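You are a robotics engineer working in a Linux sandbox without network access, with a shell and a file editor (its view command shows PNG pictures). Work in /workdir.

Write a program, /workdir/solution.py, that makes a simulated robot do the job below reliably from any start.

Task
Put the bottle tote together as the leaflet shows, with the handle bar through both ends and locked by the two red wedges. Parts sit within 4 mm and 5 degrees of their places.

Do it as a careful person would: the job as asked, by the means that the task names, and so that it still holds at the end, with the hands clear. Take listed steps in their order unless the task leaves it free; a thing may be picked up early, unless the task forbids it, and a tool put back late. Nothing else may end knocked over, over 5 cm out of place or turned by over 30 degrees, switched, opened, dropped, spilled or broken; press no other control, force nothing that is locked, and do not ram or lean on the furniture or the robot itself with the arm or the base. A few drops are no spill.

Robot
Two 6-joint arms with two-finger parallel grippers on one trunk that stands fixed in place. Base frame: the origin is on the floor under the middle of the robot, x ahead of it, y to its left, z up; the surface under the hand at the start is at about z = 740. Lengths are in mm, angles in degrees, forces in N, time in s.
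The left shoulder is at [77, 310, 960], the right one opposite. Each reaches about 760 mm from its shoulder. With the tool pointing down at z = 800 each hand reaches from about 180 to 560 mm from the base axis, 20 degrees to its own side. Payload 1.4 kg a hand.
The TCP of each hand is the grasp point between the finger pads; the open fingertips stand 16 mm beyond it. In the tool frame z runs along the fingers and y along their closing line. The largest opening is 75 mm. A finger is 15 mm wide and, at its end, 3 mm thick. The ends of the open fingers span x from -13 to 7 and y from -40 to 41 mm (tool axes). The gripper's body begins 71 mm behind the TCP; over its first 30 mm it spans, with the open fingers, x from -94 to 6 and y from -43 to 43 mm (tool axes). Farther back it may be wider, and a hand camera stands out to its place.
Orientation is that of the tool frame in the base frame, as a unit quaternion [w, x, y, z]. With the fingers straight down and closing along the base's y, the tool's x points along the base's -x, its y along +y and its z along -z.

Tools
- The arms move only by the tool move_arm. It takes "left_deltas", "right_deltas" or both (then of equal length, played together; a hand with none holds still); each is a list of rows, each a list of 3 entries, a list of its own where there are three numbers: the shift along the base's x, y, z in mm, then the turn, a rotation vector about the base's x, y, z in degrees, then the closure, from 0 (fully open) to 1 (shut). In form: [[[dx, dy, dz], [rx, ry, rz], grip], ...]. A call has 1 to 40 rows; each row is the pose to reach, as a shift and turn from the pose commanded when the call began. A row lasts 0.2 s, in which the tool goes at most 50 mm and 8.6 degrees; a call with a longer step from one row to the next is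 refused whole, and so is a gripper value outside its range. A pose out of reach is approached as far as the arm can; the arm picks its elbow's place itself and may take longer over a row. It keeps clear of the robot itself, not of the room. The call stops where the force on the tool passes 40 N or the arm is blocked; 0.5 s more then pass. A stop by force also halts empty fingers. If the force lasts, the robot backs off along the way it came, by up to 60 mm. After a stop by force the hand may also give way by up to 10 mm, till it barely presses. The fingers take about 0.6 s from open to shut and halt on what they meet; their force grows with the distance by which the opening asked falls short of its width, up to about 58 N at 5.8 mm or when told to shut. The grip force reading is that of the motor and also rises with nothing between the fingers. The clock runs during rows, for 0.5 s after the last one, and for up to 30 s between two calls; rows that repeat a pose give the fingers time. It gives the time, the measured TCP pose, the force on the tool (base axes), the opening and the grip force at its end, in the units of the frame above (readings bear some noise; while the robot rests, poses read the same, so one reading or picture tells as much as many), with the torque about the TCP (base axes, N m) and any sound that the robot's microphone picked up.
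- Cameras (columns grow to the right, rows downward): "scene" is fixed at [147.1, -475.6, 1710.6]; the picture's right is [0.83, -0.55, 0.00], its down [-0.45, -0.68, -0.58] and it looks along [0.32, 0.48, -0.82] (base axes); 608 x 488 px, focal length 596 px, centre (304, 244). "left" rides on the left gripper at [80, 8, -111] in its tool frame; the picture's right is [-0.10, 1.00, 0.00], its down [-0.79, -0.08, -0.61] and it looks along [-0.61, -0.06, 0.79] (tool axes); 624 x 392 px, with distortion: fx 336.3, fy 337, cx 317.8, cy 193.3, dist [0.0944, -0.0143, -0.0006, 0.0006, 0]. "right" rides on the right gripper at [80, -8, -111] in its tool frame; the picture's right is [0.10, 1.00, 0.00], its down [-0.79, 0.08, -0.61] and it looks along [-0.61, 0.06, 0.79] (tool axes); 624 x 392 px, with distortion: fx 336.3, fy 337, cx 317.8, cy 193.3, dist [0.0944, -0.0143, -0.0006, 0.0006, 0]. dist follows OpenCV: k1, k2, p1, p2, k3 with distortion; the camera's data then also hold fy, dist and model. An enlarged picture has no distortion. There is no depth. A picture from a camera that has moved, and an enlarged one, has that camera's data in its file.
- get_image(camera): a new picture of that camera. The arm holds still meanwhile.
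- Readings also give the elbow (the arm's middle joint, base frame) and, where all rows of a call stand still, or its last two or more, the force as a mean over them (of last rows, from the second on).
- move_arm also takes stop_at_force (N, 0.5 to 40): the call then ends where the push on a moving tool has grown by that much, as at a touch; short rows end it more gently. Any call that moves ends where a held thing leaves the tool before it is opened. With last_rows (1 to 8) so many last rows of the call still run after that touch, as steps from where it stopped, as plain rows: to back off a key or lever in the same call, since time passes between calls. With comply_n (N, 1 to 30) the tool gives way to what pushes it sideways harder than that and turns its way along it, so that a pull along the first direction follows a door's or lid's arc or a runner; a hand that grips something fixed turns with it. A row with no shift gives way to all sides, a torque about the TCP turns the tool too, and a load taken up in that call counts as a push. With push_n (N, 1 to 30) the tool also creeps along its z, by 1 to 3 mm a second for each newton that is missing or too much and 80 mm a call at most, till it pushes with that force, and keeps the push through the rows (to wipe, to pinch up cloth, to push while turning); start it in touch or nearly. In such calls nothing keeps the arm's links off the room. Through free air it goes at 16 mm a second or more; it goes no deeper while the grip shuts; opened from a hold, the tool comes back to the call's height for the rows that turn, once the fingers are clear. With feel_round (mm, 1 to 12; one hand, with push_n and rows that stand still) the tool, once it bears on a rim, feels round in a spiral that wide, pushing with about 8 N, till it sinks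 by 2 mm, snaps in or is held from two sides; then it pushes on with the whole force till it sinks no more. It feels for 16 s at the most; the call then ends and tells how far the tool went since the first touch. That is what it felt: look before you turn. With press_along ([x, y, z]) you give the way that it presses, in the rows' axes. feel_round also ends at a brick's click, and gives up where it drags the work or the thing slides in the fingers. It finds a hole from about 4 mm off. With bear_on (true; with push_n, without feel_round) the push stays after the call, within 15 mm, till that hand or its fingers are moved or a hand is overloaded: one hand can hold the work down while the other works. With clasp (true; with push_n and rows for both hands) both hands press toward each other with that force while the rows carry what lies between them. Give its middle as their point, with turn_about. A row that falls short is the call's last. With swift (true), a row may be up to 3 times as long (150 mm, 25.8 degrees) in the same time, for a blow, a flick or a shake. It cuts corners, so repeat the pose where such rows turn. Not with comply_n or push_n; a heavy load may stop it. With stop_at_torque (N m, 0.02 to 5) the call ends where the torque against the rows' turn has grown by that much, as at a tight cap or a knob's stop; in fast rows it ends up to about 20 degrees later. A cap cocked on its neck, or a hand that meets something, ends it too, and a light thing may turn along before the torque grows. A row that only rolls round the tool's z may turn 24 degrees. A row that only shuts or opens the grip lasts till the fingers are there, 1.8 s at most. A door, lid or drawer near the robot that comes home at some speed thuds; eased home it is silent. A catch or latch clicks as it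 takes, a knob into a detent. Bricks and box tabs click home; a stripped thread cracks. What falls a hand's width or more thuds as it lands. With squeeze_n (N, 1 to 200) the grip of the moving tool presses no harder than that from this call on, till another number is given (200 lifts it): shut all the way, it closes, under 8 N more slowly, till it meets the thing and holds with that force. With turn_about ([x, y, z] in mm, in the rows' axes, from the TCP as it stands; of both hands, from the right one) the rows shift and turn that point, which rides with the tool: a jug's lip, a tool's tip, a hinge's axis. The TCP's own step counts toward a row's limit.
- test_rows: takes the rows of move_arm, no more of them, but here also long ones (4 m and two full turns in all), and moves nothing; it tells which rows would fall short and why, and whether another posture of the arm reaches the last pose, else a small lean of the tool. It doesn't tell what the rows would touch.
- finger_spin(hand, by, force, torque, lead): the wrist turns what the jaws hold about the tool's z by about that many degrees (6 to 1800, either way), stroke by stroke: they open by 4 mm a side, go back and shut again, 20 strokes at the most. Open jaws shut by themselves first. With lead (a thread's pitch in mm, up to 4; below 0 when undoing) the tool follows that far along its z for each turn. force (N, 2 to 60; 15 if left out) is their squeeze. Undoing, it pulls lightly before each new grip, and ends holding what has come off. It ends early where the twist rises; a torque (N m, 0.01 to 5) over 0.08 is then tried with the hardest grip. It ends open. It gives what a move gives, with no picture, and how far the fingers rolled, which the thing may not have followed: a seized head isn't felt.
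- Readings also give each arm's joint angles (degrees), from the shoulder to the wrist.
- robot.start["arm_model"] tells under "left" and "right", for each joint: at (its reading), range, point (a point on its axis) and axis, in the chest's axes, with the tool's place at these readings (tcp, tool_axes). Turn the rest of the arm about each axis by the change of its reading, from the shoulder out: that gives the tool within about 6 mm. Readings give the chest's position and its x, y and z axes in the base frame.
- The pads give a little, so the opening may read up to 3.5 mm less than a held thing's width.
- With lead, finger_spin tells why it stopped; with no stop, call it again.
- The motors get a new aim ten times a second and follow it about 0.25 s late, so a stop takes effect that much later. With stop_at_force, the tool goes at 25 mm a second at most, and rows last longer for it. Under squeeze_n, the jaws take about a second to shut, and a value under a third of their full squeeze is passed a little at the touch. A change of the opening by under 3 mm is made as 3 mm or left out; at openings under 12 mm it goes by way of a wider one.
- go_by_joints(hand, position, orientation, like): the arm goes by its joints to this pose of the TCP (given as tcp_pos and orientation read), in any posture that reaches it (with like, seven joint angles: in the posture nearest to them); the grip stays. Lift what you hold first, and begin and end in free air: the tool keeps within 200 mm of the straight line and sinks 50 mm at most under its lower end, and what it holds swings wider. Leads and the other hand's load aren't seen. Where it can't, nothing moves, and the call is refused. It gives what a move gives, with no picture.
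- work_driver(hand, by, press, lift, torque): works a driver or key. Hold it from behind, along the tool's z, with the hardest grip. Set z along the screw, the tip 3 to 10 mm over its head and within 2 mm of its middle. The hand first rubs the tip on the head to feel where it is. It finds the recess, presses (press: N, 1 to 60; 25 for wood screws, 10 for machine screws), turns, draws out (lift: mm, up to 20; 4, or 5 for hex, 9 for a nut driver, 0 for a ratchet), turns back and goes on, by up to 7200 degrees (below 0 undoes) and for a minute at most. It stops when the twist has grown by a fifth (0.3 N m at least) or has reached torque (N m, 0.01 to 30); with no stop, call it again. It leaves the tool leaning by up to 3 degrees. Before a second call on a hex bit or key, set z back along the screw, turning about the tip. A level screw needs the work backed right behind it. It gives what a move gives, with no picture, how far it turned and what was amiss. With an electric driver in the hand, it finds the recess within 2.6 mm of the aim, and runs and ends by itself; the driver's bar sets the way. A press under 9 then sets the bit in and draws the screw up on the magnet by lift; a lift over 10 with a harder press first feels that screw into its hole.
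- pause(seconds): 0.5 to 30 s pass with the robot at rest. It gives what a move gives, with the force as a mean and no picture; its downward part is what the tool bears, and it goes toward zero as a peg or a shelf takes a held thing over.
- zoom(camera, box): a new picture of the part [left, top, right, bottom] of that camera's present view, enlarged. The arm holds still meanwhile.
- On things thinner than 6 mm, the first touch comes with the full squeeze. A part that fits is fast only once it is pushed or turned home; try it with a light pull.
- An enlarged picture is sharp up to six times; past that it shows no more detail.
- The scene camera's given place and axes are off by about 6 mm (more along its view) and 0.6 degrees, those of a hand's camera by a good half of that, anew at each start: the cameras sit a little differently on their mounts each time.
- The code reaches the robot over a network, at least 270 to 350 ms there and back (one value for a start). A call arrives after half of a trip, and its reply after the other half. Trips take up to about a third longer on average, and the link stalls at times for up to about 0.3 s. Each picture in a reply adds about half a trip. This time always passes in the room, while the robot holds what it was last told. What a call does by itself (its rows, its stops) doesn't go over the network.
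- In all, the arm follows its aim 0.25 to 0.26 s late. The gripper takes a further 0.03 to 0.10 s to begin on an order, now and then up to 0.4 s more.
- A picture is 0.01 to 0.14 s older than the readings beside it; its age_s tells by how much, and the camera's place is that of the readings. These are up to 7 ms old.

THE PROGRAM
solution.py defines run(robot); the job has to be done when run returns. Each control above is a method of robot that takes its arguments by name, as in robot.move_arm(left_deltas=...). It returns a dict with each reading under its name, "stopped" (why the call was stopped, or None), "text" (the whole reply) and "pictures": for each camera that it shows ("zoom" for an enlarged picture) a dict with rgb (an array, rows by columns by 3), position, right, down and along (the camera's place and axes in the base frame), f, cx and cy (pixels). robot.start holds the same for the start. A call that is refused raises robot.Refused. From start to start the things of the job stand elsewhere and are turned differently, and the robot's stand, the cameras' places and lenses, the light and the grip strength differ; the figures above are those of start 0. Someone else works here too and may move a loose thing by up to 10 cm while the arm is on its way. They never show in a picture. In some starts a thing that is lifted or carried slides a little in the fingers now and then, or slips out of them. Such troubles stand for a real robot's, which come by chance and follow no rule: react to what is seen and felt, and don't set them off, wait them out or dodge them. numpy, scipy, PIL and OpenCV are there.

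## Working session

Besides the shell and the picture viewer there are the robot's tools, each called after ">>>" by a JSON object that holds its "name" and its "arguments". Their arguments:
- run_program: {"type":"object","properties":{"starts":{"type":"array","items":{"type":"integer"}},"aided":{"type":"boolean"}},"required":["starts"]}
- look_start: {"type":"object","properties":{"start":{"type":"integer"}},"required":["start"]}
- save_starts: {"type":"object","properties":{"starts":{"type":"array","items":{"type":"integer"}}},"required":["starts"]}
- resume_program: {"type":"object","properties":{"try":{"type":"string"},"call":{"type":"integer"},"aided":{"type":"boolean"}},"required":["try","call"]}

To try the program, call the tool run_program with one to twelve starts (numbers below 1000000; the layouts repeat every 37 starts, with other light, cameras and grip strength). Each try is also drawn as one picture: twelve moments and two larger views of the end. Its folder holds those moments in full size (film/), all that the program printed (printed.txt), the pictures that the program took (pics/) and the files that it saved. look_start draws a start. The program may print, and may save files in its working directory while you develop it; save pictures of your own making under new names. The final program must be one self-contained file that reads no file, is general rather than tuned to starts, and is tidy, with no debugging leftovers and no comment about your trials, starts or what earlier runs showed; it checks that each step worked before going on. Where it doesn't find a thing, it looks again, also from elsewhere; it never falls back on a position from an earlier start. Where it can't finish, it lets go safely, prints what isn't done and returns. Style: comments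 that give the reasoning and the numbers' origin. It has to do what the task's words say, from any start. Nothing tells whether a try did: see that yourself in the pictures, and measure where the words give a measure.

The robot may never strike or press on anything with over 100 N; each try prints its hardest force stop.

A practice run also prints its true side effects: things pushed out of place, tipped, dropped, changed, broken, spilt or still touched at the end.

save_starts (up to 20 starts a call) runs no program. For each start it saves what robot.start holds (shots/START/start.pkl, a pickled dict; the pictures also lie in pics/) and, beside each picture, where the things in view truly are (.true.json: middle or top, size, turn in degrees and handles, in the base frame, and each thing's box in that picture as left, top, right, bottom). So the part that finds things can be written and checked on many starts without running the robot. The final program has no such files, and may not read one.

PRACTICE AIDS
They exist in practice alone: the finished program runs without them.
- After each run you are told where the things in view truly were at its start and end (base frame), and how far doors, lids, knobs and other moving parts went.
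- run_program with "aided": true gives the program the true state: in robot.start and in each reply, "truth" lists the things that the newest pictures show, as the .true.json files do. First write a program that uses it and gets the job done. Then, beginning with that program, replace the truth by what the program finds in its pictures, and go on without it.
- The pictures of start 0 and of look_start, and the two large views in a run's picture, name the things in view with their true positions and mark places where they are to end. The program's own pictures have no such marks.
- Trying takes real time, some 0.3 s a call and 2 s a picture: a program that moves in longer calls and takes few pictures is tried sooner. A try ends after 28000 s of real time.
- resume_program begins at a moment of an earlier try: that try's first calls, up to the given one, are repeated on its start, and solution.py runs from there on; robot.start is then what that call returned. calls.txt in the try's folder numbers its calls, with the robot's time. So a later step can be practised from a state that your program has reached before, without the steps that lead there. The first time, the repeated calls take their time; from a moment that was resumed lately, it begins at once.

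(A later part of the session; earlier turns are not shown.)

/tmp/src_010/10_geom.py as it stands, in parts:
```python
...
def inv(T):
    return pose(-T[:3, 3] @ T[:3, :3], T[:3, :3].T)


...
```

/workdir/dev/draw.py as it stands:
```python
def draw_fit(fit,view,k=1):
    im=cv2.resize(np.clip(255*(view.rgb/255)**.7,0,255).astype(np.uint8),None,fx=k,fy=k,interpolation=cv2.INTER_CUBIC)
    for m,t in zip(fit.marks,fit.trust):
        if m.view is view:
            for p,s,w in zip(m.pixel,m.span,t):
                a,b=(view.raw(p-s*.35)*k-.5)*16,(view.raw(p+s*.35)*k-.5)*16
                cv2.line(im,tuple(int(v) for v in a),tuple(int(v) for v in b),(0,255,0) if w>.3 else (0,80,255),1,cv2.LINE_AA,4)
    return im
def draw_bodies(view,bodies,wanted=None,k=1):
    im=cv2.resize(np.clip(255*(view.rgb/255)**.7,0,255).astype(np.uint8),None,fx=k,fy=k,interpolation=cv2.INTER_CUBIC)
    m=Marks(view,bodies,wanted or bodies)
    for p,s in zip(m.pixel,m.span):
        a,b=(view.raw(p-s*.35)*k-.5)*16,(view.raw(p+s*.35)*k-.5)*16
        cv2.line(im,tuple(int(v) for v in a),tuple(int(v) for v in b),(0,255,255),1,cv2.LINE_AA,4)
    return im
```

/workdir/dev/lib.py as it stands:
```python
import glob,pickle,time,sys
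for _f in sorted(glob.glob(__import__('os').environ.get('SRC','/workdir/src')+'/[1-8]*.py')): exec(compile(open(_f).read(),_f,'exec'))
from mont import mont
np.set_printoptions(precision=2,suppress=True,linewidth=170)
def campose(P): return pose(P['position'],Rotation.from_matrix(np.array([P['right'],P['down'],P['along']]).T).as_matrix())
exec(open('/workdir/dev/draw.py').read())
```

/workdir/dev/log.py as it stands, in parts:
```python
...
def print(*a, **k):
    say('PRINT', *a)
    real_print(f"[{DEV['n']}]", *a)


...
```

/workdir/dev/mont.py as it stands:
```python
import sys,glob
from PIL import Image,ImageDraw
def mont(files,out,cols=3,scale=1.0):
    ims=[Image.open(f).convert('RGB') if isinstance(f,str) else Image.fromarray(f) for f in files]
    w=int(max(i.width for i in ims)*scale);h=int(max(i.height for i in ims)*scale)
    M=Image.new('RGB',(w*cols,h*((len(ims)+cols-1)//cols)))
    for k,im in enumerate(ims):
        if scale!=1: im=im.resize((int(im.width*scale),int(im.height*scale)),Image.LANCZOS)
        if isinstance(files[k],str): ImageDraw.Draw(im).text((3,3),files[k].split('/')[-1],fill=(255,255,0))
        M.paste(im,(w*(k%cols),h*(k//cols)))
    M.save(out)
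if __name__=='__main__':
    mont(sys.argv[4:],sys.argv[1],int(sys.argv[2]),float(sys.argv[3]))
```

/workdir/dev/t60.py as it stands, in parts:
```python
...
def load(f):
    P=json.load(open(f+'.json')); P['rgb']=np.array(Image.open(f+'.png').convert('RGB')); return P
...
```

```bash
cd /workdir && cat > dev/t61.py <<'E'
from lib import *
ST={**{s:(475,0) for s in (0,1,4,6,7,8,11,12,15,16,17,20,21,24,25,27,28,29)},**{s:(525,0) for s in (5,9,31)},**{s:(475,50) for s in (2,10,14,22,23,26,30)},3:(525,50),19:(525,50),13:(475,100),18:(525,100)}
for d in sorted(glob.glob('/workdir/runs/02[1-4]_start*')):
    f=sorted(glob.glob(d+'/state_*.pkl'))
    if not f: continue
    s=int(d.split('start')[-1]); st=pickle.load(open(f[-1],'rb'))
    e=inv(st['trunk'])[:3,3]-np.r_[ST[s%37],755]
    yaw=Rotation.from_matrix(st['trunk'][:3,:3]).as_rotvec(degrees=True)[2]
    print(d.split('/')[-1],e.round(0),'%.1f'%yaw,*[a[0]['errors'][6:9].round(0) for a in st['arms']],*[a[0]['errors'][0].round(1) for a in st['arms']])
E
cd dev && OMP_NUM_THREADS=1 python3 t61.py
```

```text
021_start47 [-5. 10. -0.] -0.1 [-10.   7.   1.] [-1.  5. -2.] -0.2 -0.0
022_start74 [4. 1. 0.] 0.2 [9. 3. 0.] [9. 3. 1.] -0.5 -0.7
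022_start76 [ 6. -2. -1.] -0.0 [29.  1. -6.] [-8.  1. -1.] 0.2 0.0
022_start77 [-7. -7.  0.] 0.1 [-7. -3. -0.] [-18.  -7.   2.] -0.2 -0.2
022_start79 [-1. -2. -0.] 0.3 [15.  2. -2.] [ 1.  3. -1.] -0.3 -0.3
022_start80 [-9. -2.  0.] 0.1 [-11.  -1.   2.] [-32.   4.   0.] -0.5 -0.6
022_start83 [-14.   2.   0.] 0.3 [-29.   7.   2.] [-17.   6.   0.] -0.3 -0.0
022_start84 [-8.  4. -0.] -0.0 [-13.   1.   2.] [-5.  0. -1.] -0.3 -0.2
022_start86 [ 1.  1. -0.] -0.6 [ 28. -12.  -7.] [ 2. -2. -1.] 0.6 0.7
022_start87 [22.  3.  0.] -0.6 [9. 5. 5.] [40. -3. -2.] 1.2 0.1
022_start91 [ 3. -3.  1.] 0.2 [ 8.  1. -1.] [21. -1. -3.] -0.1 -0.8
022_start92 [-3.  4. -0.] 0.0 [ 5.  4. -1.] [-2.  5.  2.] -0.4 0.1
022_start93 [-3. 11.  0.] 0.1 [-11.  13.   3.] [ 7. 13. -2.] 0.2 0.8
023_start74 [ -5. -67.   1.] -1.1 [10.  3. -1.] [10.  4.  0.] -0.5 -0.8
024_start111 [-4. -1. -1.] 0.1 [ 1.  0. -3.] [ 2. -0. -2.] -0.4 -0.5
024_start112 [-4. -6.  0.] -0.1 [-8. -5.  1.] [-9. -5. -1.] 0.9 0.5
024_start113 [2. 5. 1.] -0.1 [26.  7. -3.] [-11.   6.   1.] 0.2 0.2
024_start114 [-6. -2.  0.] 0.2 [-6.  2. -1.] [-17.  -1.   2.] -0.3 -0.2
024_start115 [-9.  3. -0.] -0.2 [-15.   1.   1.] [-22.   4.   1.] 0.4 -0.1
024_start116 [ 3.  2. -0.] -0.0 [16.  3. -2.] [ 7.  4. -1.] 0.1 0.0
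024_start117 [  4. -16.  -0.] 0.4 [  3. -13.   2.] [-20.  -8.  -1.] -0.8 -0.9
024_start120 [11.  4. -0.] -0.5 [-8.  2.  1.] [12.  1.  1.] 0.5 0.8
024_start121 [ 6. -6. -0.] -0.4 [ -1. -10.   2.] [ 12. -11.  -2.] -0.1 0.2
024_start124 [21. -6. -0.] -0.6 [ 7. -4.  5.] [ 37. -11.  -3.] 1.2 -0.1
024_start129 [20.  6.  0.] -0.6 [25. -0. -0.] [24.  2.  1.] 0.3 0.7
024_start130 [-1.  2.  0.] -0.0 [-10.   3.   2.] [ 8.  3. -2.] 0.3 0.9
```

```bash
cd /workdir && cat runs/025_start27/printed.txt | head -40; tail -n 75 runs/025_start27/calls.txt | awk '{printf "%s:%s:%s ", $1,$2,substr($4,1,4)} END{print ""}'; ls runs/025_start27/pics | tail -30 | tr '\n' ' '
```

```text
the right arm can't reach there
there is no grasp that gets the handle bar to its place
there is no free way for the right arm
there is no grasp that gets the handle bar to its place
there is no free way for the right arm
there is no grasp that gets the handle bar to its place
there is no free way for the right arm
there is no free way for the right arm
there is no free way for the right arm
there is no free way for the right arm
there is no free way for the right arm
there is no free way for the right arm
there is no free way for the right arm
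there is no free way for the right arm
there is no free way for the right arm
there is no free way for the right arm
there is no free way for the right arm
there is no free way for the right arm
there is no free way for the right arm
there is no free way for the right arm
there is no free way for the right arm
Not finished: the end couldn't be put in.  Still to go in: end, handle bar, wedge, wedge
there is no free way for the right arm
there is no free way for the right arm
there is no free way for the right arm
there is no free way for the right arm
291:738.5:get_ 292:739.0:zoom 293:739.6:zoom 294:741.7:move 295:744.0:move 296:744.4:get_ 297:744.9:zoom 298:745.5:zoom 299:749.6:move 300:752.1:move 301:752.4:get_ 302:753.0:zoom 303:753.5:zoom 304:758.7:move 305:762.0:move 306:762.3:get_ 307:762.8:zoom 308:763.3:get_ 309:763.8:zoom 310:769.3:move 311:769.6:get_ 312:770.2:zoom 313:770.7:zoom 314:774.5:move 315:774.9:get_ 316:775.5:zoom 317:776.0:zoom 318:779.0:move 319:779.3:get_ 320:779.9:zoom 321:780.5:zoom 322:783.6:move 323:784.0:get_ 324:784.7:zoom 325:785.3:zoom 326:801.6:move 327:801.9:get_ 328:802.6:zoom 329:803.2:get_ 330:803.7:zoom 331:807.9:get_ 332:813.6:move 333:813.9:get_ 334:814.5:zoom 335:815.0:zoom 336:828.0:move 337:848.2:get_ 338:858.8:move 339:859.2:get_ 340:859.7:zoom 341:860.2:get_ 342:860.9:zoom 343:875.4:move 344:891.9:get_ 345:902.0:move 346:902.3:get_ 347:902.9:zoom 348:903.4:get_ 349:903.9:zoom 350:920.3:move 351:941.4:get_ 352:962.0:get_ 353:981.3:get_ 354:999.2:get_ 355:1015.9:get_ 356:1033.8:get_ 357:1053.6:get_ 358:1072.8:get_ 359:1087.8:get_ 360:1106.3:get_ 361:1120.8:get_ 362:1135.8:get_ 363:1151.3:get_ 364:1168.3:get_ 365:1184.8:get_ 
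395_scene.json 395_scene.png 396_scene.json 396_scene.png 397_scene.json 397_scene.png 398_scene.json 398_scene.png 399_scene.json 399_scene.png 400_scene.json 400_scene.png 401_scene.json 401_scene.png 402_scene.json 402_scene.png 403_scene.json 403_scene.png 404_scene.json 404_scene.png 405_scene.json 405_scene.png 406_scene.json 406_scene.png 407_scene.json 407_scene.png 408_scene.json 408_scene.png 409_scene.json 409_scene.png 
```

View /workdir/runs/025_start27/film.png

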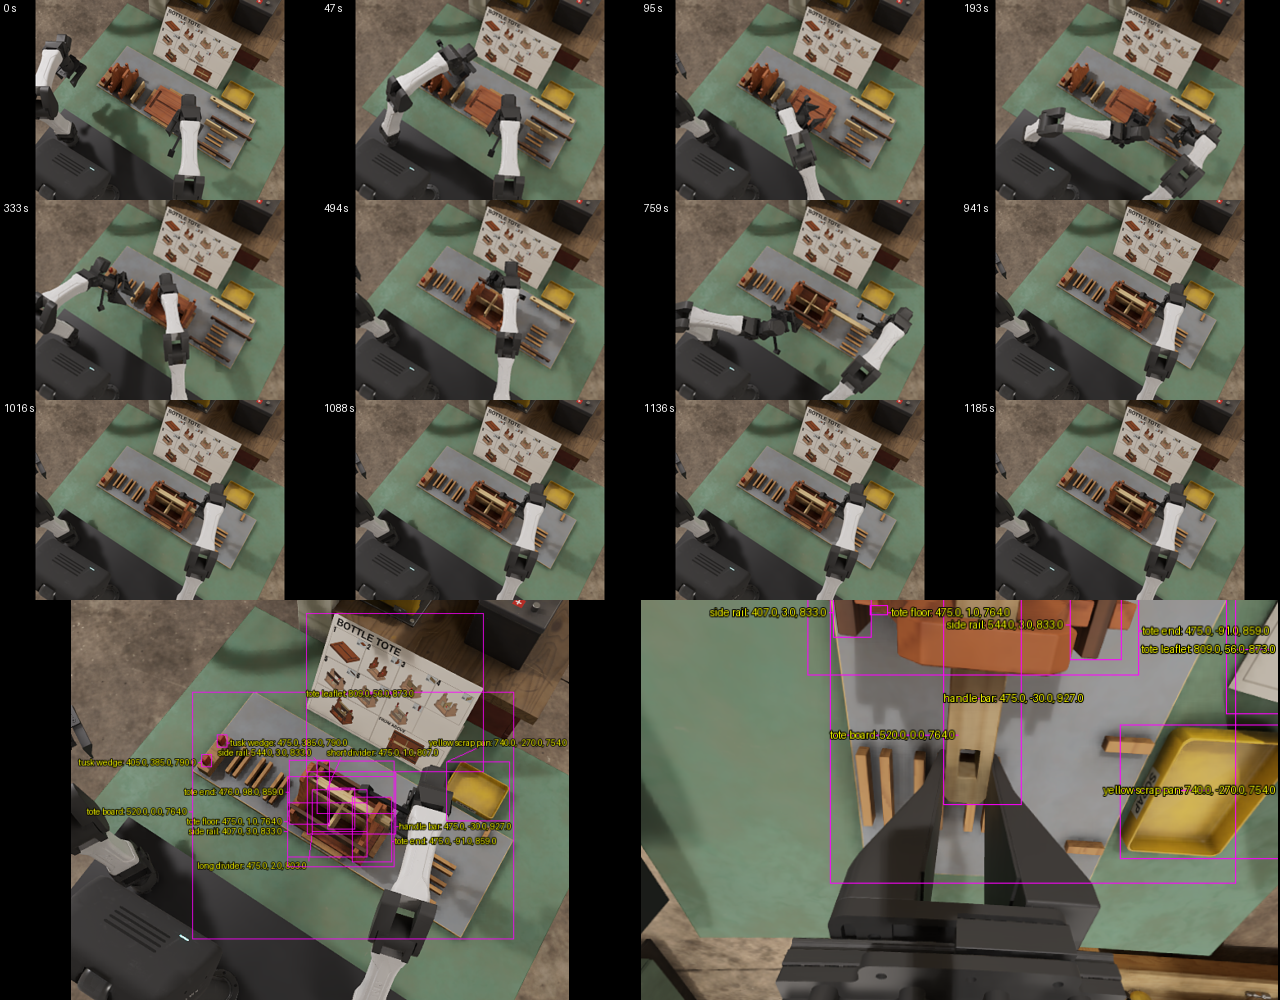

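```bash
cd /workdir && cat src/45_jobs.py src/15_kit.py
```

```text
# ---------------------------------------------------------------------------
# The leaflet: where each part goes and by which way it gets there.
# ---------------------------------------------------------------------------

def misplacement(part, T):
    """How far each of the part's corners is from where it would be at T."""
    return apply(part.T, part.solid.corners) - apply(T, part.solid.corners)


class Way:
    """A part's last stretch to its seat, by the distance that is left.

    gates: distances at which a joint begins.  swerve: (distance, step) pairs that take the part aside on the
    way.  stop: the distance at which it is let go."""

    def __init__(self, seat, start, gates, heading=-Z, swerve=((0, np.zeros(6)),), pivot=(0, 0, 0), stop=0, cost=0):
        self.seat, self.start, self.gates, self.heading = seat, start, gates, heading
        self.swerve, self.pivot, self.stop, self.cost = swerve, apply(seat, pivot), stop, cost
        self.bottoms = heading[2] < 0  # only the bar, which goes in sideways, meets no stop

    def at(self, left):
        knots, steps = zip(*self.swerve)
        step = np.array([np.interp(left, knots, column) for column in np.transpose(steps)])
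        return shifted(moved(self.seat, step, self.pivot), -self.heading * left)

    def holds(self, part):
        """Whether the part is in its joints on this way, or just before them."""
        return any(np.abs(misplacement(part, self.at(left))).max() < 25 + part.solid.size[2] / 12
                   for left in np.arange(0, self.gates[0] - 5, 10))

    def stations(self, start, end, spacing):
        """Distances from start to end, both included, that miss no bend of the way."""
        even = np.linspace(start, end, 2 + int(abs(start - end) / spacing))
        knots = [knot for knot, _ in self.swerve if min(start, end) < knot < max(start, end)]
        return sorted([*even, *knots], reverse=bool(start > end))


class Job:
    """One part of the leaflet.  joints: (the mate's solid, a point of the joint, the axes in which it binds)."""

    def __init__(self, name, solid, seat, ways, joints):
        self.name, self.solid, self.joints = name, solid, joints
        # Every part is the same when turned half round about its upright.
        self.seats = [seat, seat @ pose(turn=180 * Z)]
        self.ways = [way for seat in self.seats for way in ways(seat)]
        self.part, self.failed = None, []  # the part that is in place; the grasps with which a step has failed

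    def holds(self, part):
        return any(way.holds(part) for way in self.ways)


def tilt(lean, yaw=0):
    """The step that leans a part towards the robot and turns it about the upright."""
    return np.r_[0, 0, 0, turn_of(pose(turn=-lean * Y) @ pose(turn=yaw * Z))]


def end_job(side):
    # The tenon is 8 mm deep.
    return Job("end", END, pose((0, 94 * side, 10)), lambda seat: [Way(seat, 32, [8])],
               [(FLOOR, (x, 94 * side, 18), (X, Y)) for x in (-55, 55)])


def long_divider_job():
    # Between the ends it has 1 mm to spare, so it comes in askew and is squared just above its groove.  The hand
    # stands upright between the ends; where the arm is too short for that, the divider leans towards the robot
    # by as much as the play allows at the depth where it is let go.
    def way(seat, lean, yaw, **terms):
        askew = tilt(1.5 * lean + 4, yaw)
        return Way(seat, 84, [8], **terms, swerve=[(8, tilt(lean)), (14, tilt(lean + 1)), (22, askew), (34, askew),
                                                   (84, askew - np.r_[100 * X, 0, 0, 0])])

    def ways(seat):
        return [way(seat, lean, yaw, stop=stop, cost=cost) for yaw in (-40, 40)
                for lean, stop, cost in ((0, 0, 0), (3, 0, 0.5), (6, 1, 2.5), (9, 3, 6), (12, 4, 11))]

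    return Job("long divider", LONG, pose((0, 0, 10), ALONG_Y), ways,
               [joint for y in (-88, 88) for joint in ((FLOOR, (0, y, 18), (X,)), (END, (0, y, 50), (Y,)))])


def short_divider_job():
    # Its notch meets the long divider's top edge first, and the long divider's notch 34 mm further down.
    return Job("short divider", SHORT, pose((0, 0, 18)), lambda seat: [Way(seat, 88, [68, 34])],
               [(LONG, (0, 0, 75), (X, Y))])


def rail_job(side):
    # Its notches meet the ends 40 mm above the seat, the ends' notches 20 mm above it.  Where the arm is too
    # short to hold it upright it may lean as much as the 1.5 mm of play allow at the depth where it is let go.
    def ways(seat):
        return [Way(seat, 60, [40, 20], swerve=[(0, tilt(lean))], pivot=(0, 0, 30), stop=stop, cost=cost)
                for lean, stop, cost in ((0, 0, 0), (2.5, 0, 1), (5, 9, 3), (8, 12, 6))]

    return Job("rail", RAIL, pose((68 * side, 0, 58), ALONG_Y), ways,
               [(END, (68 * side, y, 92), (X, Y)) for y in (-94, 94)])


def bar_job():
    # Its nose meets the first window 228 mm before the seat and the second 40 mm before it.  It is carried
    # 0.7 mm above the sills: higher up it would lift the ends.
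    return Job("handle bar", BAR, pose((0, 0, 160), ALONG_Y),
               lambda seat: [Way(seat, 245, [226, 38], side * Y, [(0, tilt(lean) + np.r_[0.7 * Z, 0, 0, 0])],
                                 pivot=(0, 0, 11), cost=lean) for side in (1, -1) for lean in (0, 2)],
               [(END, (0, y, 171), (X, Y)) for y in (-94, 94)])


def wedge_job(side):
    # It keeps 4 mm off the end till its tongue is below the end's top.
    return Job("wedge", WEDGE, pose((0, 106.75 * side, 152)),
               lambda seat: [Way(seat, 62, [30], swerve=[(36, np.zeros(6)), (42, np.r_[4 * side * Y, 0, 0, 0])])],
               [(BAR, (0, 106.75 * side, 182), (X, Y))])


def leaflet():
    """The steps in the leaflet's order; of a pair, the one that is harder to get at comes first."""
    return [end_job(-1), end_job(1), long_divider_job(), short_divider_job(), rail_job(1), rail_job(-1),
            bar_job(), wedge_job(-1), wedge_job(1)]


# ---------------------------------------------------------------------------
# The kit, measured in enlarged pictures.  A part's x runs along it, its y
# through its thickness, and its origin is the middle of its lower edge.  The
# world's origin is on the board under the middle of the tote's floor, with
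# axes like the robot's.  Every joint has 1.5 mm of play.
# ---------------------------------------------------------------------------

END = Solid([box((-55, 55), (-6, 6), (0, 8)), box((-85, 85), (-6, 6), (8, 68)),
             box((-62.25, 62.25), (-6, 6), (68, 88)), slab([(-50, 88), (50, 88), (28, 150), (-28, 150)], 12),
             slab([(-28, 174), (28, 174), (28, 179), (20, 187), (-20, 187), (-28, 179)], 12)]
            + both(box((73.75, 85), (-6, 6), (68, 88)), box((11, 28), (-6, 6), (150, 174))), "cherry")
LONG = Solid([box((-87, 87), (-4, 4), (0, 41))] + both(box((4.75, 87), (-4, 4), (41, 76))), "pine")
SHORT = Solid([box((-61.5, 61.5), (-4, 4), (34, 68))] + both(box((4.75, 61.5), (-4, 4), (0, 34))), "pine")
RAIL = Solid([box((-115, 115), (-5, 5), (20, 40)), box((-87.25, 87.25), (-5, 5), (0, 20))]
             + both(box((100.75, 115), (-5, 5), (0, 20))), "walnut")
BAR = Solid([box((-100, 100), (-10, 10), (0, 22))]
            + both(np.vstack([box((113.5, 125), (-10, 10), (0, 22)), box((128,), (-7, 7), (3, 19))]),
                   *both(box((100, 113.5), (4.25, 10), (0, 22)), flip=(1, -1, 1))), "pine")
WEDGE = Solid([slab([(-11, 30), (11, 30), (11, 60), (7, 64), (-7, 64), (-11, 60)], 12),
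               box((-3.5, 3.5), (-6, 6), (0, 30))], "red")
# Notches as their x, the z of their two ends, and their width.
NOTCHES = {LONG: [(0, 41, 76, 9.5)], SHORT: [(0, 0, 34, 9.5)], RAIL: [(x, 0, 20, 13.5) for x in (-94, 94)]}

FLOOR = Solid([box((-85, 85), (-115, 115), (0, 10))]
              + both(box((-55.75, 55.75), (100.75, 115), (10, 18)), flip=(1, -1, 1))
              + both(box((55.75, 85), (-115, 115), (10, 18)), box((4.75, 55.75), (-87.25, 87.25), (10, 18))), "cherry")
BOARD = Solid([box((-105, 195), (-420, 420), (-15, 0))], "board")
TABLE = Solid([box((-330, 430), (-600, 600), (-45, -15))], "table", outlined=False)
# The leaflet's stand and the scrap pan behind the board, drawn large enough to hold them wherever they stand.
PROPS = Solid([np.vstack([box((220, 400), (-135, 355), (-15,)), box((355, 400), (-135, 355), (265,))]),
               box((210, 320), (-345, -195), (-15, 16))], None, outlined=False)

ALONG_Y = (0, 0, -90)
STORED = {"far end": (END, pose((-15, 255, 0))), "near end": (END, pose((-15, 320, 0))),
          "long divider": (LONG, pose((30, -280, 0), ALONG_Y)), "short divider": (SHORT, pose((-25, 190, 0))),
          "rail 1": (RAIL, pose((-80, -280, 0), ALONG_Y)), "rail 2": (RAIL, pose((-25, -280, 0), ALONG_Y)),
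          "bar": (BAR, pose((165, -280, 12), ALONG_Y)),
          "wedge 1": (WEDGE, pose((-70, 385, 3))), "wedge 2": (WEDGE, pose((0, 385, 3)))}


def holder(name):
    """The two strips between which a plate stands."""
    solid, T = STORED[name]
    inner = solid.size[1] / 2 + 1
    return [apply(T, strip) for strip in both(box((-45, 45), (inner, inner + 10), (0, 18)), flip=(1, -1, 1))]


HOLDERS = Solid([strip for name in list(STORED)[:6] for strip in holder(name)]
                + both(box((86, 101), (-60, 60), (0, 12))) + both(box((-50, 50), (116, 131), (0, 12)), flip=(1, -1, 1))
                + [box((143, 187), (y - 6, y + 6), (0, 12)) for y in (-210, -350)]
                + [box((-95, 25), (367, 403), (0, 33))], "oak")
```

```bash
cd /workdir && ls runs/025_start27/pics/*.png | tail -62 | head -48 | xargs -n1 basename | tr '\n' ' '; cat dev/mont.py; cat dev/log.py
```

```text
328_right.png 329_zoom.png 330_left.png 331_zoom.png 333_right.png 334_zoom.png 335_zoom.png 338_right.png 339_zoom.png 340_zoom.png 343_right.png 344_zoom.png 345_zoom.png 349_right.png 350_zoom.png 351_left.png 352_zoom.png 354_right.png 355_zoom.png 356_zoom.png 358_right.png 359_zoom.png 360_zoom.png 362_right.png 363_zoom.png 364_zoom.png 366_right.png 367_zoom.png 368_zoom.png 371_right.png 372_zoom.png 373_left.png 374_zoom.png 375_scene.png 377_right.png 378_zoom.png 379_zoom.png 381_scene.png 383_right.png 384_zoom.png 385_left.png 386_zoom.png 388_scene.png 390_right.png 391_zoom.png 392_left.png 393_zoom.png 395_scene.png import sys,glob
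from PIL import Image,ImageDraw
def mont(files,out,cols=3,scale=1.0):
    ims=[Image.open(f).convert('RGB') if isinstance(f,str) else Image.fromarray(f) for f in files]
    w=int(max(i.width for i in ims)*scale);h=int(max(i.height for i in ims)*scale)
    M=Image.new('RGB',(w*cols,h*((len(ims)+cols-1)//cols)))
    for k,im in enumerate(ims):
        if scale!=1: im=im.resize((int(im.width*scale),int(im.height*scale)),Image.LANCZOS)
        if isinstance(files[k],str): ImageDraw.Draw(im).text((3,3),files[k].split('/')[-1],fill=(255,255,0))
        M.paste(im,(w*(k%cols),h*(k//cols)))
    M.save(out)
if __name__=='__main__':
    mont(sys.argv[4:],sys.argv[1],int(sys.argv[2]),float(sys.argv[3]))


# ======================= development logging =======================
import pickle, time, traceback, os
np.set_printoptions(precision=1, suppress=True, linewidth=200)
DEV = dict(n=0, clock=0, truth=[], replies=[], looks=0, draw=True, t0=time.time(), assembly=None)
import builtins
real_print = builtins.print
DEV['file'] = None
TRUE_NAMES = {END: "tote end", LONG: "long divider", SHORT: "short divider", RAIL: "side rail", BAR: "handle bar", WEDGE: "tusk wedge"}


def say(*a):
    real_print(f"[{DEV['n']:3d} {DEV['clock']:5.0f}s r{time.time() - DEV['t0']:5.0f}]", *a, flush=True, file=DEV['file'])


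def print(*a, **k):
    say('PRINT', *a)
    real_print(f"[{DEV['n']}]", *a)


class Recorder:
    def __init__(self, robot):
        self.robot, self.start, self.Refused = robot, robot.start, robot.Refused
        self.note("start", {}, robot.start)

    def note(self, name, kw, r):
        DEV['clock'] = r.get('clock', DEV['clock'])
        if r.get('truth'):
            DEV['truth'] = r['truth']
        slim = dict(r)
        slim['pictures'] = {k: dict(p, rgb=cv2.imencode('.png', p['rgb'])[1] if name == 'start' else None) for k, p in (r.get('pictures') or {}).items()}
        DEV['replies'].append((name, kw, slim))

    def __getattr__(self, name):
        def call(**kw):
            r = getattr(self.robot, name)(**kw)
            DEV['n'] += 1
            if len(DEV['replies']) > LIMIT:
                raise RuntimeError('call limit')
            self.note(name, kw, r)
            if r.get('stopped') or 'out of reach' in r['text'] or r.get('sound') or 'sound' in r['text']:
                say('  !!', r.get('stopped'), r['text'][:400].replace('\n', ' | '))
            return r
        return call


def overlay(fit, view):
    im = np.clip(255 * (view.rgb / 255) ** .7, 0, 255).astype(np.uint8)
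    for m, t in zip(fit.marks, fit.trust):
        if m.view is view:
            for p, s, w in zip(m.pixel, m.span, t):
                a, b = (view.raw(p - s * .35) - .5) * 16, (view.raw(p + s * .35) - .5) * 16
                cv2.line(im, tuple(int(v) for v in a), tuple(int(v) for v in b), (0, 255, 0) if w > .3 else (0, 80, 255), 1, cv2.LINE_AA, 4)
    return im


def save_fit(fit, name):
    if DEV['draw'] and fit.views:
        ims = [overlay(fit, v) for v in fit.views]
        ims = [cv2.resize(i, (int(i.shape[1] * 392 / i.shape[0]), 392)) if i.shape[0] != 392 else i for i in ims]
        cols = min(len(ims), 3)
        M = np.zeros((392 * ((len(ims) + cols - 1) // cols), 624 * cols, 3), np.uint8)
        for k, i in enumerate(ims):
            M[392 * (k // cols):392 * (k // cols + 1), 624 * (k % cols):624 * (k % cols) + min(i.shape[1], 624)] = i[:, :624]
        cv2.imwrite(name, M[..., ::-1], [cv2.IMWRITE_JPEG_QUALITY, 85])


def truth_of(part, a):
    things = DEV['truth']['things'] if isinstance(DEV['truth'], dict) else DEV['truth']
    if not things or part.solid not in TRUE_NAMES:
        return ''
    origin = inv(a.trunk.T)[:3, 3]
    origin = np.r_[min((475, 525), key=lambda v: abs(v - origin[0])), np.round(origin[1] / 50) * 50, 755]
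    cands = [t for t in things if t['name'] == TRUE_NAMES[part.solid]]
    if not cands:
        return ''
    t = min(cands, key=lambda t: np.linalg.norm(np.array(t['centre']) - origin - part.centre))
    yaw = np.degrees(np.arctan2(part.T[1, 0], part.T[0, 0]))
    return f"ERR {part.centre - (np.array(t['centre']) - origin)} yaw {(yaw - t['yaw'] + 90) % 180 - 90:.1f} truetilt {t['tilt']}"


def brief(T, c):
    return f"{c} yaw {np.degrees(np.arctan2(T[1, 0], T[0, 0])):.1f} up {np.degrees(T[:2, 2])}"


def wrap(cls, name, before=None, after=None):
    orig = getattr(cls, name)

    def f(self, *a, **k):
        if before:
            before(self, *a, **k)
        r = orig(self, *a, **k)
        if after:
            after(self, r, *a, **k)
        return r
    setattr(cls, name, f)


def after_look(self, fit, arms, around=None, part=None, spread=None, thorough=False):
    save_fit(fit, f"L{DEV['n']:03d}.jpg")
    text = ' '.join(f"{c.name[0]}:{fit.support(camera=c)[0]}/{fit.support(camera=c)[1]:.2f}" for c in dict.fromkeys(v.camera for v in fit.views))
    if part:
        n, share = fit.support([part])
        text += f" | {part.name} {n}/{share:.2f} w{fit.weakest(part)[1]:.2f} {brief(part.T, part.centre)} sd{np.sqrt(np.diag(fit.doubt_of(part))).round(2).tolist()} {truth_of(part, self)}"
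    say('   look', text)


def after_plan(self, p, job, parts, holder=None):
    if not p:
        return
    g = p[0] if len(p) == 1 else p[1]
    a = g.action
    say(job.name, 'TAKE' if not holder else 'PUT' if len(p) == 1 else 'PASS', g.arm.side, a and a.part.name, 'cost %.1f act %.1f' % (g.cost, a.cost if a else 0), 'NOTCH' * g.inside,
        'at', g.grasp[:3, 3].round(), 'z', g.grasp[:3, 2].round(2).tolist(), 'x', g.grasp[:3, 0].round(1), 'open', round(g.opening), 'back', g.back)


def after_survey(self, r):
    say('stand', inv(self.trunk.T)[:3, 3], 'floor', brief(self.floor.T, self.floor.T[:3, 3]))
    for arm in self.arms:
        say(arm.side, 'errors', arm.errors, 'tint', arm.camera.tint.round(2).tolist())
    for part in self.parts:
        say('  ', part.name, brief(part.T, part.centre), truth_of(part, self))


def after_measure(self, r, *a, **k):
    say(f"     left {self.left:.1f} astray {self.astray:.1f} mates", *(f"{m.centre} {np.degrees(m.T[:2, 2])}" for m in self.mates or [self.assembly.floor]))


wrap(Bench, 'look', after=after_look)
wrap(Bench, 'survey', after=after_survey)
wrap(Bench, 'spot', after=lambda self, r, part, views, *a: say('spot', part.name, r, len(views), brief(part.T, part.centre), truth_of(part, self)))
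wrap(Bench, 'post_watcher', after=lambda self, r, *a, **k: say('   watcher', r and r[0].camera.T[:3, 3]))
wrap(Assembly, 'plan', after=after_plan)
wrap(Assembly, "take_up", after=lambda self, r, g: say("   lifted", g.action.part.name, "bottom %.1f" % bottom(g.action.part.solid, g.action.part.T)))
wrap(Assembly, 'go_to', before=lambda self, g: g.width or say('DRAG', g.arm.side, g.action.part.name, g.action.path[-1][:3, 3] - g.action.path[0][:3, 3], 'z', (g.action.path[0] @ g.grasp)[:3, 2].round(2).tolist(), 'cost %.1f' % g.cost))
wrap(Assembly, 'shut', after=lambda self, r, grip, *a: say('   gripped', round(grip.arm.opening, 1), 'of', round(grip.width, 1), 'lag', grip.arm.lag))
wrap(Insertion, 'measure', after=after_measure)
wrap(Insertion, 'advance', after=lambda self, r, *to, **k: say(f'     advance {np.round(to, 1)} -> left {self.left:.1f} astray {self.astray:.1f}'))
wrap(Insertion, 'circle', after=lambda self, r, g: say(f'     advance circle -> left {self.left:.1f} astray {self.astray:.1f}'))
wrap(Bench, 'follow', after=lambda self, r, part, *a: r and say('   FOLLOWED', part.name, brief(part.T, part.centre), truth_of(part, self)))
wrap(Arm, 'distrust', after=lambda self, r, f: f and say('   distrust', self.side, f))
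wrap(Assembly, '__init__', after=lambda self, r, *a: DEV.update(assembly=self))


def snapshot(a, *args):
    name = lambda p: p and p.name
    side = lambda f: f and f.side
    pickle.dump(dict(n=DEV['n'], start=DEV['start'], trunk=a.trunk.T, pivot=a.trunk.pivot, scene=a.scene.local, tint=a.scene.tint, floor=a.floor.T,
                     parts={p.name: (p.local, side(p.parent)) for p in a.parts}, lost=[p.name for p in a.parts if p.lost], jobs=[name(j.part) for j in a.jobs],
                     arms=[({k: v for k, v in vars(arm).items() if isinstance(v, (np.ndarray, float, int, bool, np.bool_))}, arm.camera.tint, name(arm.load)) for arm in a.arms]),
                open(f"state_{DEV['n']:03d}.pkl", 'wb'))


def restore(a, state):
    named = {p.name: p for p in a.parts}
    a.trunk.pivot, a.scene.local, a.scene.tint, a.floor.T = state['pivot'], state['scene'], state['tint'], state['floor']
    for arm, (fields, tint, load) in zip(a.arms, state['arms']):
        vars(arm).update({k: v for k, v in fields.items() if k in vars(arm)}, lag=np.zeros(6))
        arm.camera.tint, arm.load = tint, named.get(load)
    a.stand_at(state['trunk'])
    for name, (local, side) in state['parts'].items():
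        named[name].local, named[name].parent = local, next((arm for arm in a.arms if arm.side == side), None)
    for n in named:
        named[n].lost = n in state['lost']
    for job, n in zip(a.jobs, state['jobs']):
        job.part = named.get(n)


wrap(Assembly, 'plan', before=snapshot)
real_run = run
RESUME = None
LIMIT = 900


def run(robot):
    DEV['file'] = open('log.txt', 'w')
    try:
        recorder = Recorder(robot)
        DEV['start'] = DEV['replies'][0][2]
        if RESUME:
            state = pickle.load(open(RESUME, 'rb'))
            DEV['start'], DEV['n'] = state['start'], state['n']
            recorder.start = dict(state['start'], pictures={k: dict(p, rgb=cv2.imdecode(p['rgb'], 1)) for k, p in state['start']['pictures'].items()})
            Bench.survey = lambda self: restore(self, state)
        real_run(recorder)
    except Exception:
        say(traceback.format_exc())
        real_print(DEV['n'], traceback.format_exc()[-300:])
    finally:
        pickle.dump(DEV['replies'], open('log.pkl', 'wb'))
    say('END')
```

```bash
cd /workdir/runs/025_start27/pics && python3 ../../../dev/mont.py /tmp/m.png 4 0.62 33{4,5}_zoom.png 34{4,5}_zoom.png 35{5,6,9}_zoom.png 36{0,3,4,7,8}_zoom.png 37{2,4,8,9}_zoom.png
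```

```text
(no output)
```

View /tmp/m.png

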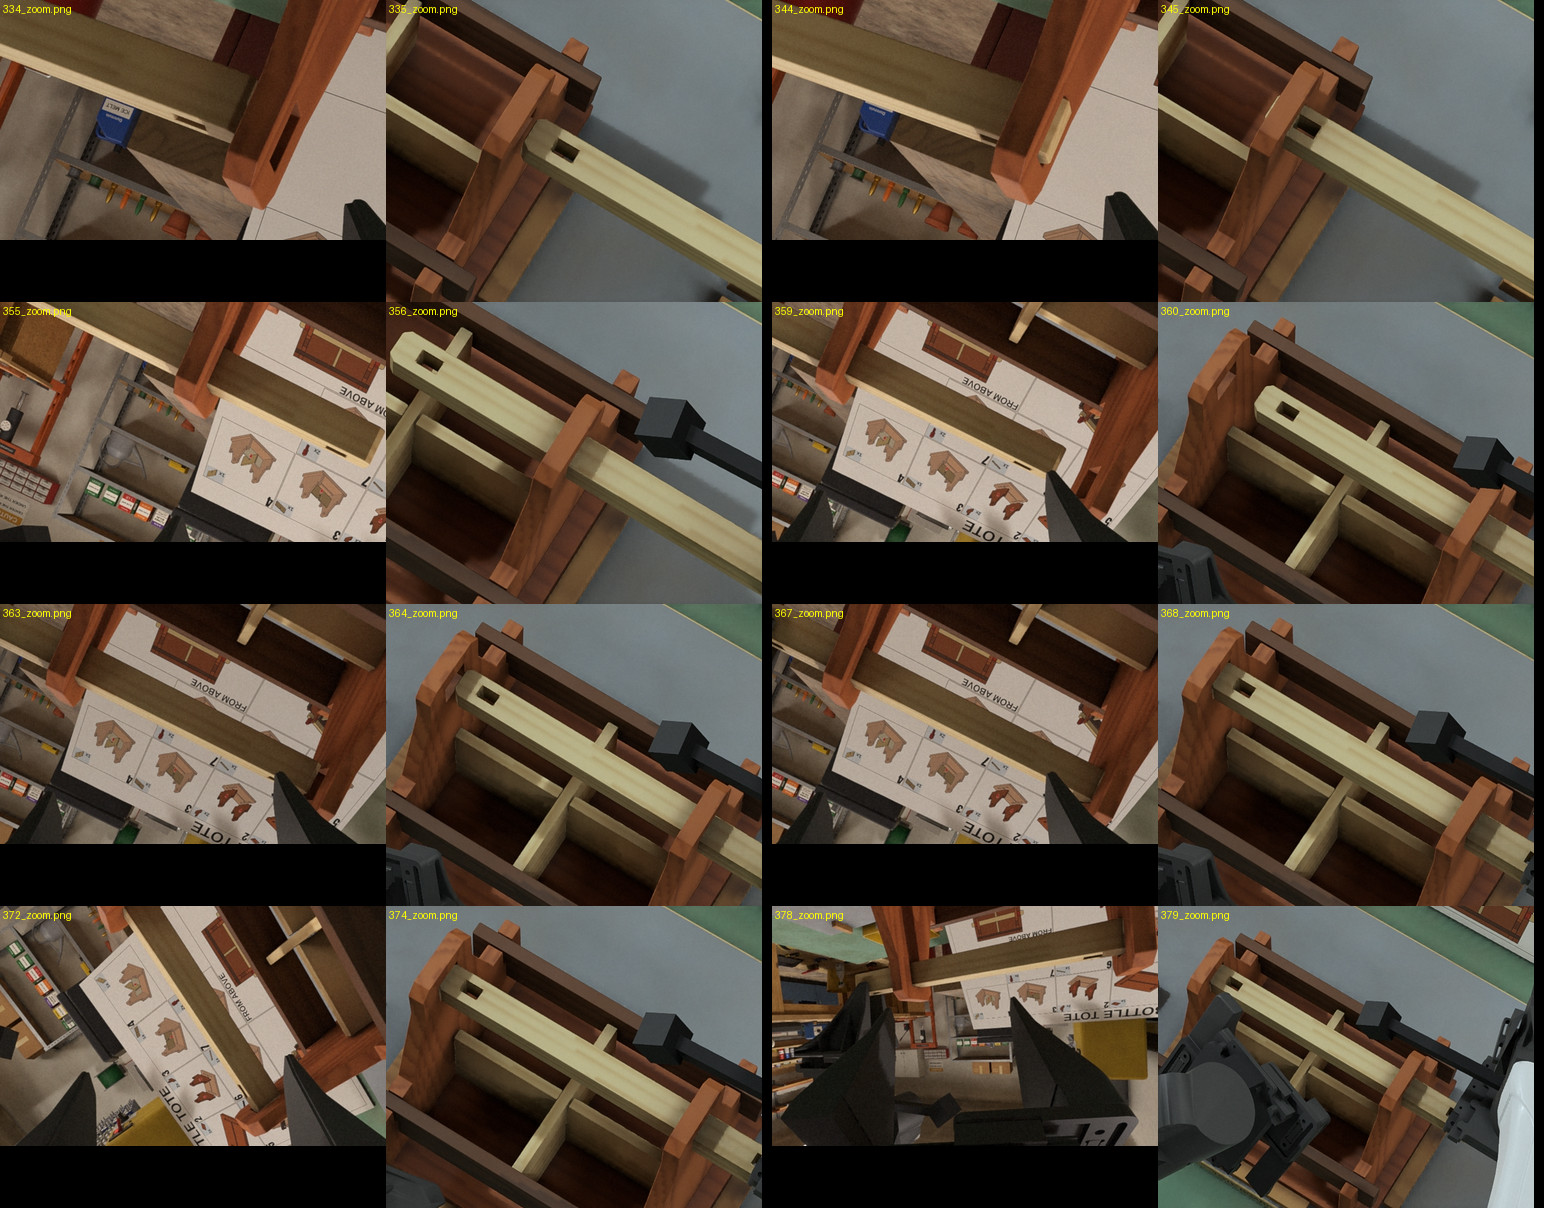

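```bash
cd /workdir && dev/build.sh dev/log.py && cat src/50_plan.py | sed -n '325,437p'
```

```text
    def clear(self, a, b):
        length, done = self.length(a, b), 0
        if length > 60 and self.spare((a + b) / 2) < 0:
            return False
        while done < length:
            spare = self.spare(a + (b - a) * done / length)
            if spare < 0:
                return False
            done += 0.8 * spare + 7
        return True

    def costs(self, nodes):
        """For each two nodes, the length of the way between them.  A load is best carried low and well within the
        arms' reach, and a wedge not over the tote, out of which no finger could fetch it: other ways count for more."""
        lengths, load = self.length(nodes[:, None], nodes), self.arm.load
        if load:
            spots = np.array([apply(self.arm.links(node)[-1] @ load.local, load.pivot) for node in nodes])
            # Between nodes the load swings round the shoulder: as complex numbers, the logarithms change evenly.
            shoulder, trunk = self.arm.links(nodes[0])[0][:2, 3] @ (1, 1j), self.arm.stand[:2, 3] @ (1, 1j)
            logs, shares = np.log(spots[:, :2] @ (1, 1j) - shoulder), np.linspace(0.03, 0.97, 16)[:, None, None]
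            flat = shoulder + np.exp(shares * logs + (1 - shares) * logs[:, None])
            over_tote = np.clip(125 - np.maximum(-flat.real, abs(flat.imag) + 10), 0, 40) / 40 * (load.solid is WEDGE)
            astray = np.clip(abs((flat - trunk).real - 440) - 150, 0, 60) / 60
            lengths *= 1 + (spots[:, 2] + spots[:, 2:]) / 500 + (8 * over_tote + 5 * astray).mean(0)
        return lengths + 25  # 25: what a corner is worth

    def waypoints(self, count):
        """Ways out of the two ends, mostly upwards or backwards; and places between them, higher up or nearer by."""
        def middles():
            return self.ends[0] + RANDOM.random((count, 1)) * (self.ends[1] - self.ends[0])

        exits = np.array([self.arm.links(angles)[-1] for angles in self.ends])[RANDOM.integers(2, size=count)]
        out = unit(RANDOM.random((count, 1)) * Z - RANDOM.random((count, 1)) ** 2 * exits[:, :3, 2]
                   + RANDOM.normal(size=(count, 3)) * RANDOM.random((count, 1)) ** 2)
        exits[:, :3, 3] += out * RANDOM.uniform(20, 220, (count, 1))
        nearer = np.array([shifted(self.arm.links(angles)[-1], RANDOM.uniform((-280, 0, -30), (0, 0, 90)))
                           for angles in middles()])
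        higher = middles() + RANDOM.normal(size=(count, 6)) * (12, 14, 12, 20, 15, 20) - (0, 14, 0, 0, 0, 0)
        nodes = np.vstack([self.arm.angles_for(exits), self.arm.angles_for(nearer), higher])
        return np.clip(np.nan_to_num(nodes, nan=-62), LIMITS[:, 0] + 2, LIMITS[:, 1] - 2)

    def corners(self):
        if not self.arm.load and self.clear(*self.ends):
            return self.ends
        for count in (50, 120):
            nodes = np.vstack([self.ends] + [node for node in self.waypoints(count) if self.spare(node) > 0])
            costs, tested = self.costs(nodes), set()
            for _ in range(12 * count):
                total, previous = dijkstra(costs, indices=0, return_predecessors=True)
                if np.isinf(total[1]):
                    break
                path = [1]
                while path[-1]:
                    path.append(previous[path[-1]])
                for edge in map(frozenset, zip(path, path[1:])):
                    i, j = edge
                    if edge not in tested and not self.clear(nodes[i], nodes[j]):
                        costs[i, j] = costs[j, i] = np.inf
                        break
                    tested.add(edge)
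                else:
                    return self.eased(nodes[path[::-1]])
        return []

    def eased(self, corners):
        """Move the corners about, wherever that makes the way clearly cheaper."""
        for k in list(range(1, len(corners) - 1)) * (80 if self.arm.load else 10):
            before, old, after = corners[k - 1:k + 2]
            new = old + RANDOM.random() ** 2 * (before + RANDOM.random() * (after - before) - old)
            new += RANDOM.normal(size=6) * RANDOM.uniform(10, 70) / Arm.LEVERS
            was, would_be = self.costs(np.array([before, after, old, new]))[:2, 2:].sum(0)
            if (would_be < was - 25 and leeway(new) > 2 and self.spare(new) > 0
                    and self.clear(before, new) and self.clear(after, new)):
                corners[k] = new
        return corners

    def rows(self):
        """Slow near obstacles and corners, since the soft joints stray from a fast path."""
        rows, corners = [], self.corners()
        for a, b in zip(corners, corners[1:]):
            length, done = self.length(a, b) + 1e-6, 0
            while done < length:
                room = self.gap(a + (b - a) * done / length)
                done = min(length, done + np.clip(min(0.9 * room, 12 + 0.6 * min(done, length - done)), 7, 42))
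                rows.append(a + (b - a) * done / length)
        return rows


def _sight_turns():
    """Tool orientations, by direction of sight and spin about it, that show a thing above the fingertips."""
    directions = Rotation.from_euler("ZY", [(round_, 90 + down) for round_ in range(0, 360, 20)
                                            for down in (12, 25, 40, 55, 72)], degrees=True).as_matrix()
    # The fingertips begin 30 degrees off the tool's z, and the picture 8 degrees off it.
    spins = Rotation.from_euler("ZY", [(spin, 22) for spin in range(0, 360, 30)], degrees=True).as_matrix()
    return directions[:, None] @ spins, directions[:, :, 2]


SIGHT_TURNS, SIGHT_LINES = _sight_turns()


def vantages(arm, focus, distances, steepest=0):
    """Joint angles from which the hand's camera looks at the focus, one for each direction and distance."""
    found = []
    for distance in distances:
        poses = np.tile(np.eye(4), (*SIGHT_TURNS.shape[:2], 1, 1))
        poses[..., :3, :3] = SIGHT_TURNS
        poses[..., :3, 3] = focus - distance * SIGHT_LINES[:, None] - SIGHT_TURNS @ arm.mount[:3, 3]
        angles = arm.angles_for(poses[-SIGHT_LINES[:, 2] >= steepest])
        spare = np.minimum(leeway(angles), 12) + RANDOM.random(angles.shape[:2])
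        found += [row[k] for row, k, best in zip(angles, spare.argmax(1), spare.max(1)) if best > 5]
    return [found[k] for k in RANDOM.permutation(len(found))]
```

>>> {"name": "run_program", "arguments": {"starts": [27,24,23]}}

```text
start 27: the program ran to its end; ended at 1212 s after 474 calls; force stops 0; side effects: none; picture: runs/027_start27/film.png
truly, at the start (base frame, mm): tote end middle [460.0, 320.0, 849.0], turned 0.0 degrees; tote end middle [460.0, 255.0, 849.0], turned 0.0 degrees; long divider middle [505.0, -280.0, 793.0], turned -90.0 degrees; short divider middle [450.0, 190.0, 789.0], turned 0.0 degrees; side rail middle [395.0, -280.0, 775.0], turned -90.0 degrees; side rail middle [549.0, -322.0, 775.0], turned 90.0 degrees; handle bar middle [640.0, -280.0, 778.0], turned -90.0 degrees; tusk wedge middle [405.0, 385.0, 790.0], turned 0.0 degrees; tusk wedge middle [475.0, 385.0, 790.0], turned 0.0 degrees; tote floor middle [475.0, 0.0, 764.0], turned -90.0 degrees; tote board middle [520.0, 0.0, 764.0], turned -90.0 degrees
truly, at the end (base frame, mm): tote end middle [476.0, 93.0, 859.0], turned 0.0 degrees; tote end middle [475.0, -94.0, 859.0], turned 0.0 degrees; long divider middle [475.0, 0.0, 803.0], turned -90.0 degrees; short divider middle [476.0, 0.0, 807.0], turned 0.0 degrees; side rail middle [407.0, 0.0, 833.0], turned -90.0 degrees; side rail middle [544.0, 0.0, 833.0], turned -90.0 degrees; handle bar middle [476.0, -1.0, 926.0], turned -90.0 degrees; tusk wedge middle [476.0, 106.0, 939.0], turned 0.0 degrees; tusk wedge middle [476.0, -108.0, 939.0], turned 0.0 degrees
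[191] the part slipped out of the fingers
[311] the bar has slid in the fingers

start 24: the program ran to its end; ended at 1728 s after 612 calls; force stops 0; side effects: none; picture: runs/027_start24/film.png
truly, at the start (base frame, mm): tote end middle [460.0, 320.0, 849.0], turned 0.0 degrees; tote end middle [460.0, 255.0, 849.0], turned 0.0 degrees; long divider middle [505.0, -280.0, 793.0], turned -90.0 degrees; short divider middle [450.0, 190.0, 789.0], turned 0.0 degrees; side rail middle [395.0, -280.0, 775.0], turned -90.0 degrees; side rail middle [450.0, -280.0, 775.0], turned -90.0 degrees; handle bar middle [640.0, -280.0, 778.0], turned -90.0 degrees; tusk wedge middle [405.0, 385.0, 790.0], turned 0.0 degrees; tusk wedge middle [475.0, 385.0, 790.0], turned 0.0 degrees; tote floor middle [475.0, 0.0, 764.0], turned -90.0 degrees; tote board middle [520.0, 0.0, 764.0], turned -90.0 degrees
truly, at the end (base frame, mm): tote end middle [476.0, 93.0, 859.0], turned 0.0 degrees; tote end middle [476.0, -95.0, 859.0], turned 0.0 degrees; long divider middle [476.0, -1.0, 803.0], turned -90.0 degrees; short divider middle [475.0, -1.0, 807.0], turned 0.0 degrees; side rail middle [544.0, -1.0, 833.0], turned -90.0 degrees; side rail middle [408.0, 0.0, 833.0], turned -90.0 degrees; handle bar middle [476.0, -1.0, 926.0], turned -90.0 degrees; tusk wedge middle [477.0, 105.0, 939.0], turned 0.0 degrees; tusk wedge middle [477.0, -108.0, 939.0], turned -1.0 degrees
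[172] the short divider has slid in the fingers
[413] the wedge 2 isn't where it was
[427] the wedge 2 isn't where it was
[441] the wedge 2 isn't where it was
[455] the wedge 2 isn't where it was
[571] the wedge 1 can't be made out in the hand

start 23: the program ran to its end; ended at 1280 s after 535 calls; force stops 0; side effects: none; picture: runs/027_start23/film.png
truly, at the start (base frame, mm): tote end middle [460.0, 370.0, 849.0], turned 0.0 degrees; tote end middle [460.0, 305.0, 849.0], turned 0.0 degrees; long divider middle [505.0, -230.0, 793.0], turned -90.0 degrees; short divider middle [450.0, 240.0, 789.0], turned 0.0 degrees; side rail middle [395.0, -230.0, 775.0], turned -90.0 degrees; side rail middle [450.0, -230.0, 775.0], turned -90.0 degrees; handle bar middle [640.0, -230.0, 778.0], turned -90.0 degrees; tusk wedge middle [405.0, 435.0, 790.0], turned 0.0 degrees; tusk wedge middle [475.0, 435.0, 790.0], turned 0.0 degrees; tote floor middle [475.0, 50.0, 764.0], turned -90.0 degrees; tote board middle [520.0, 50.0, 764.0], turned -90.0 degrees
truly, at the end (base frame, mm): tote end middle [476.0, -44.0, 859.0], turned 0.0 degrees; tote end middle [476.0, 144.0, 859.0], turned 0.0 degrees; long divider middle [475.0, 50.0, 803.0], turned -90.0 degrees; short divider middle [476.0, 50.0, 807.0], turned 0.0 degrees; side rail middle [544.0, 49.0, 833.0], turned -90.0 degrees; side rail middle [408.0, 49.0, 833.0], turned -90.0 degrees; handle bar middle [476.0, 50.0, 926.0], turned -90.0 degrees; tusk wedge middle [477.0, 157.0, 939.0], turned 0.0 degrees; tusk wedge middle [476.0, -57.0, 939.0], turned -1.0 degrees
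[381] the wedge 2 isn't where it was
[394] the wedge 2 isn't where it was
[490] the wedge 1 can't be made out in the hand
```

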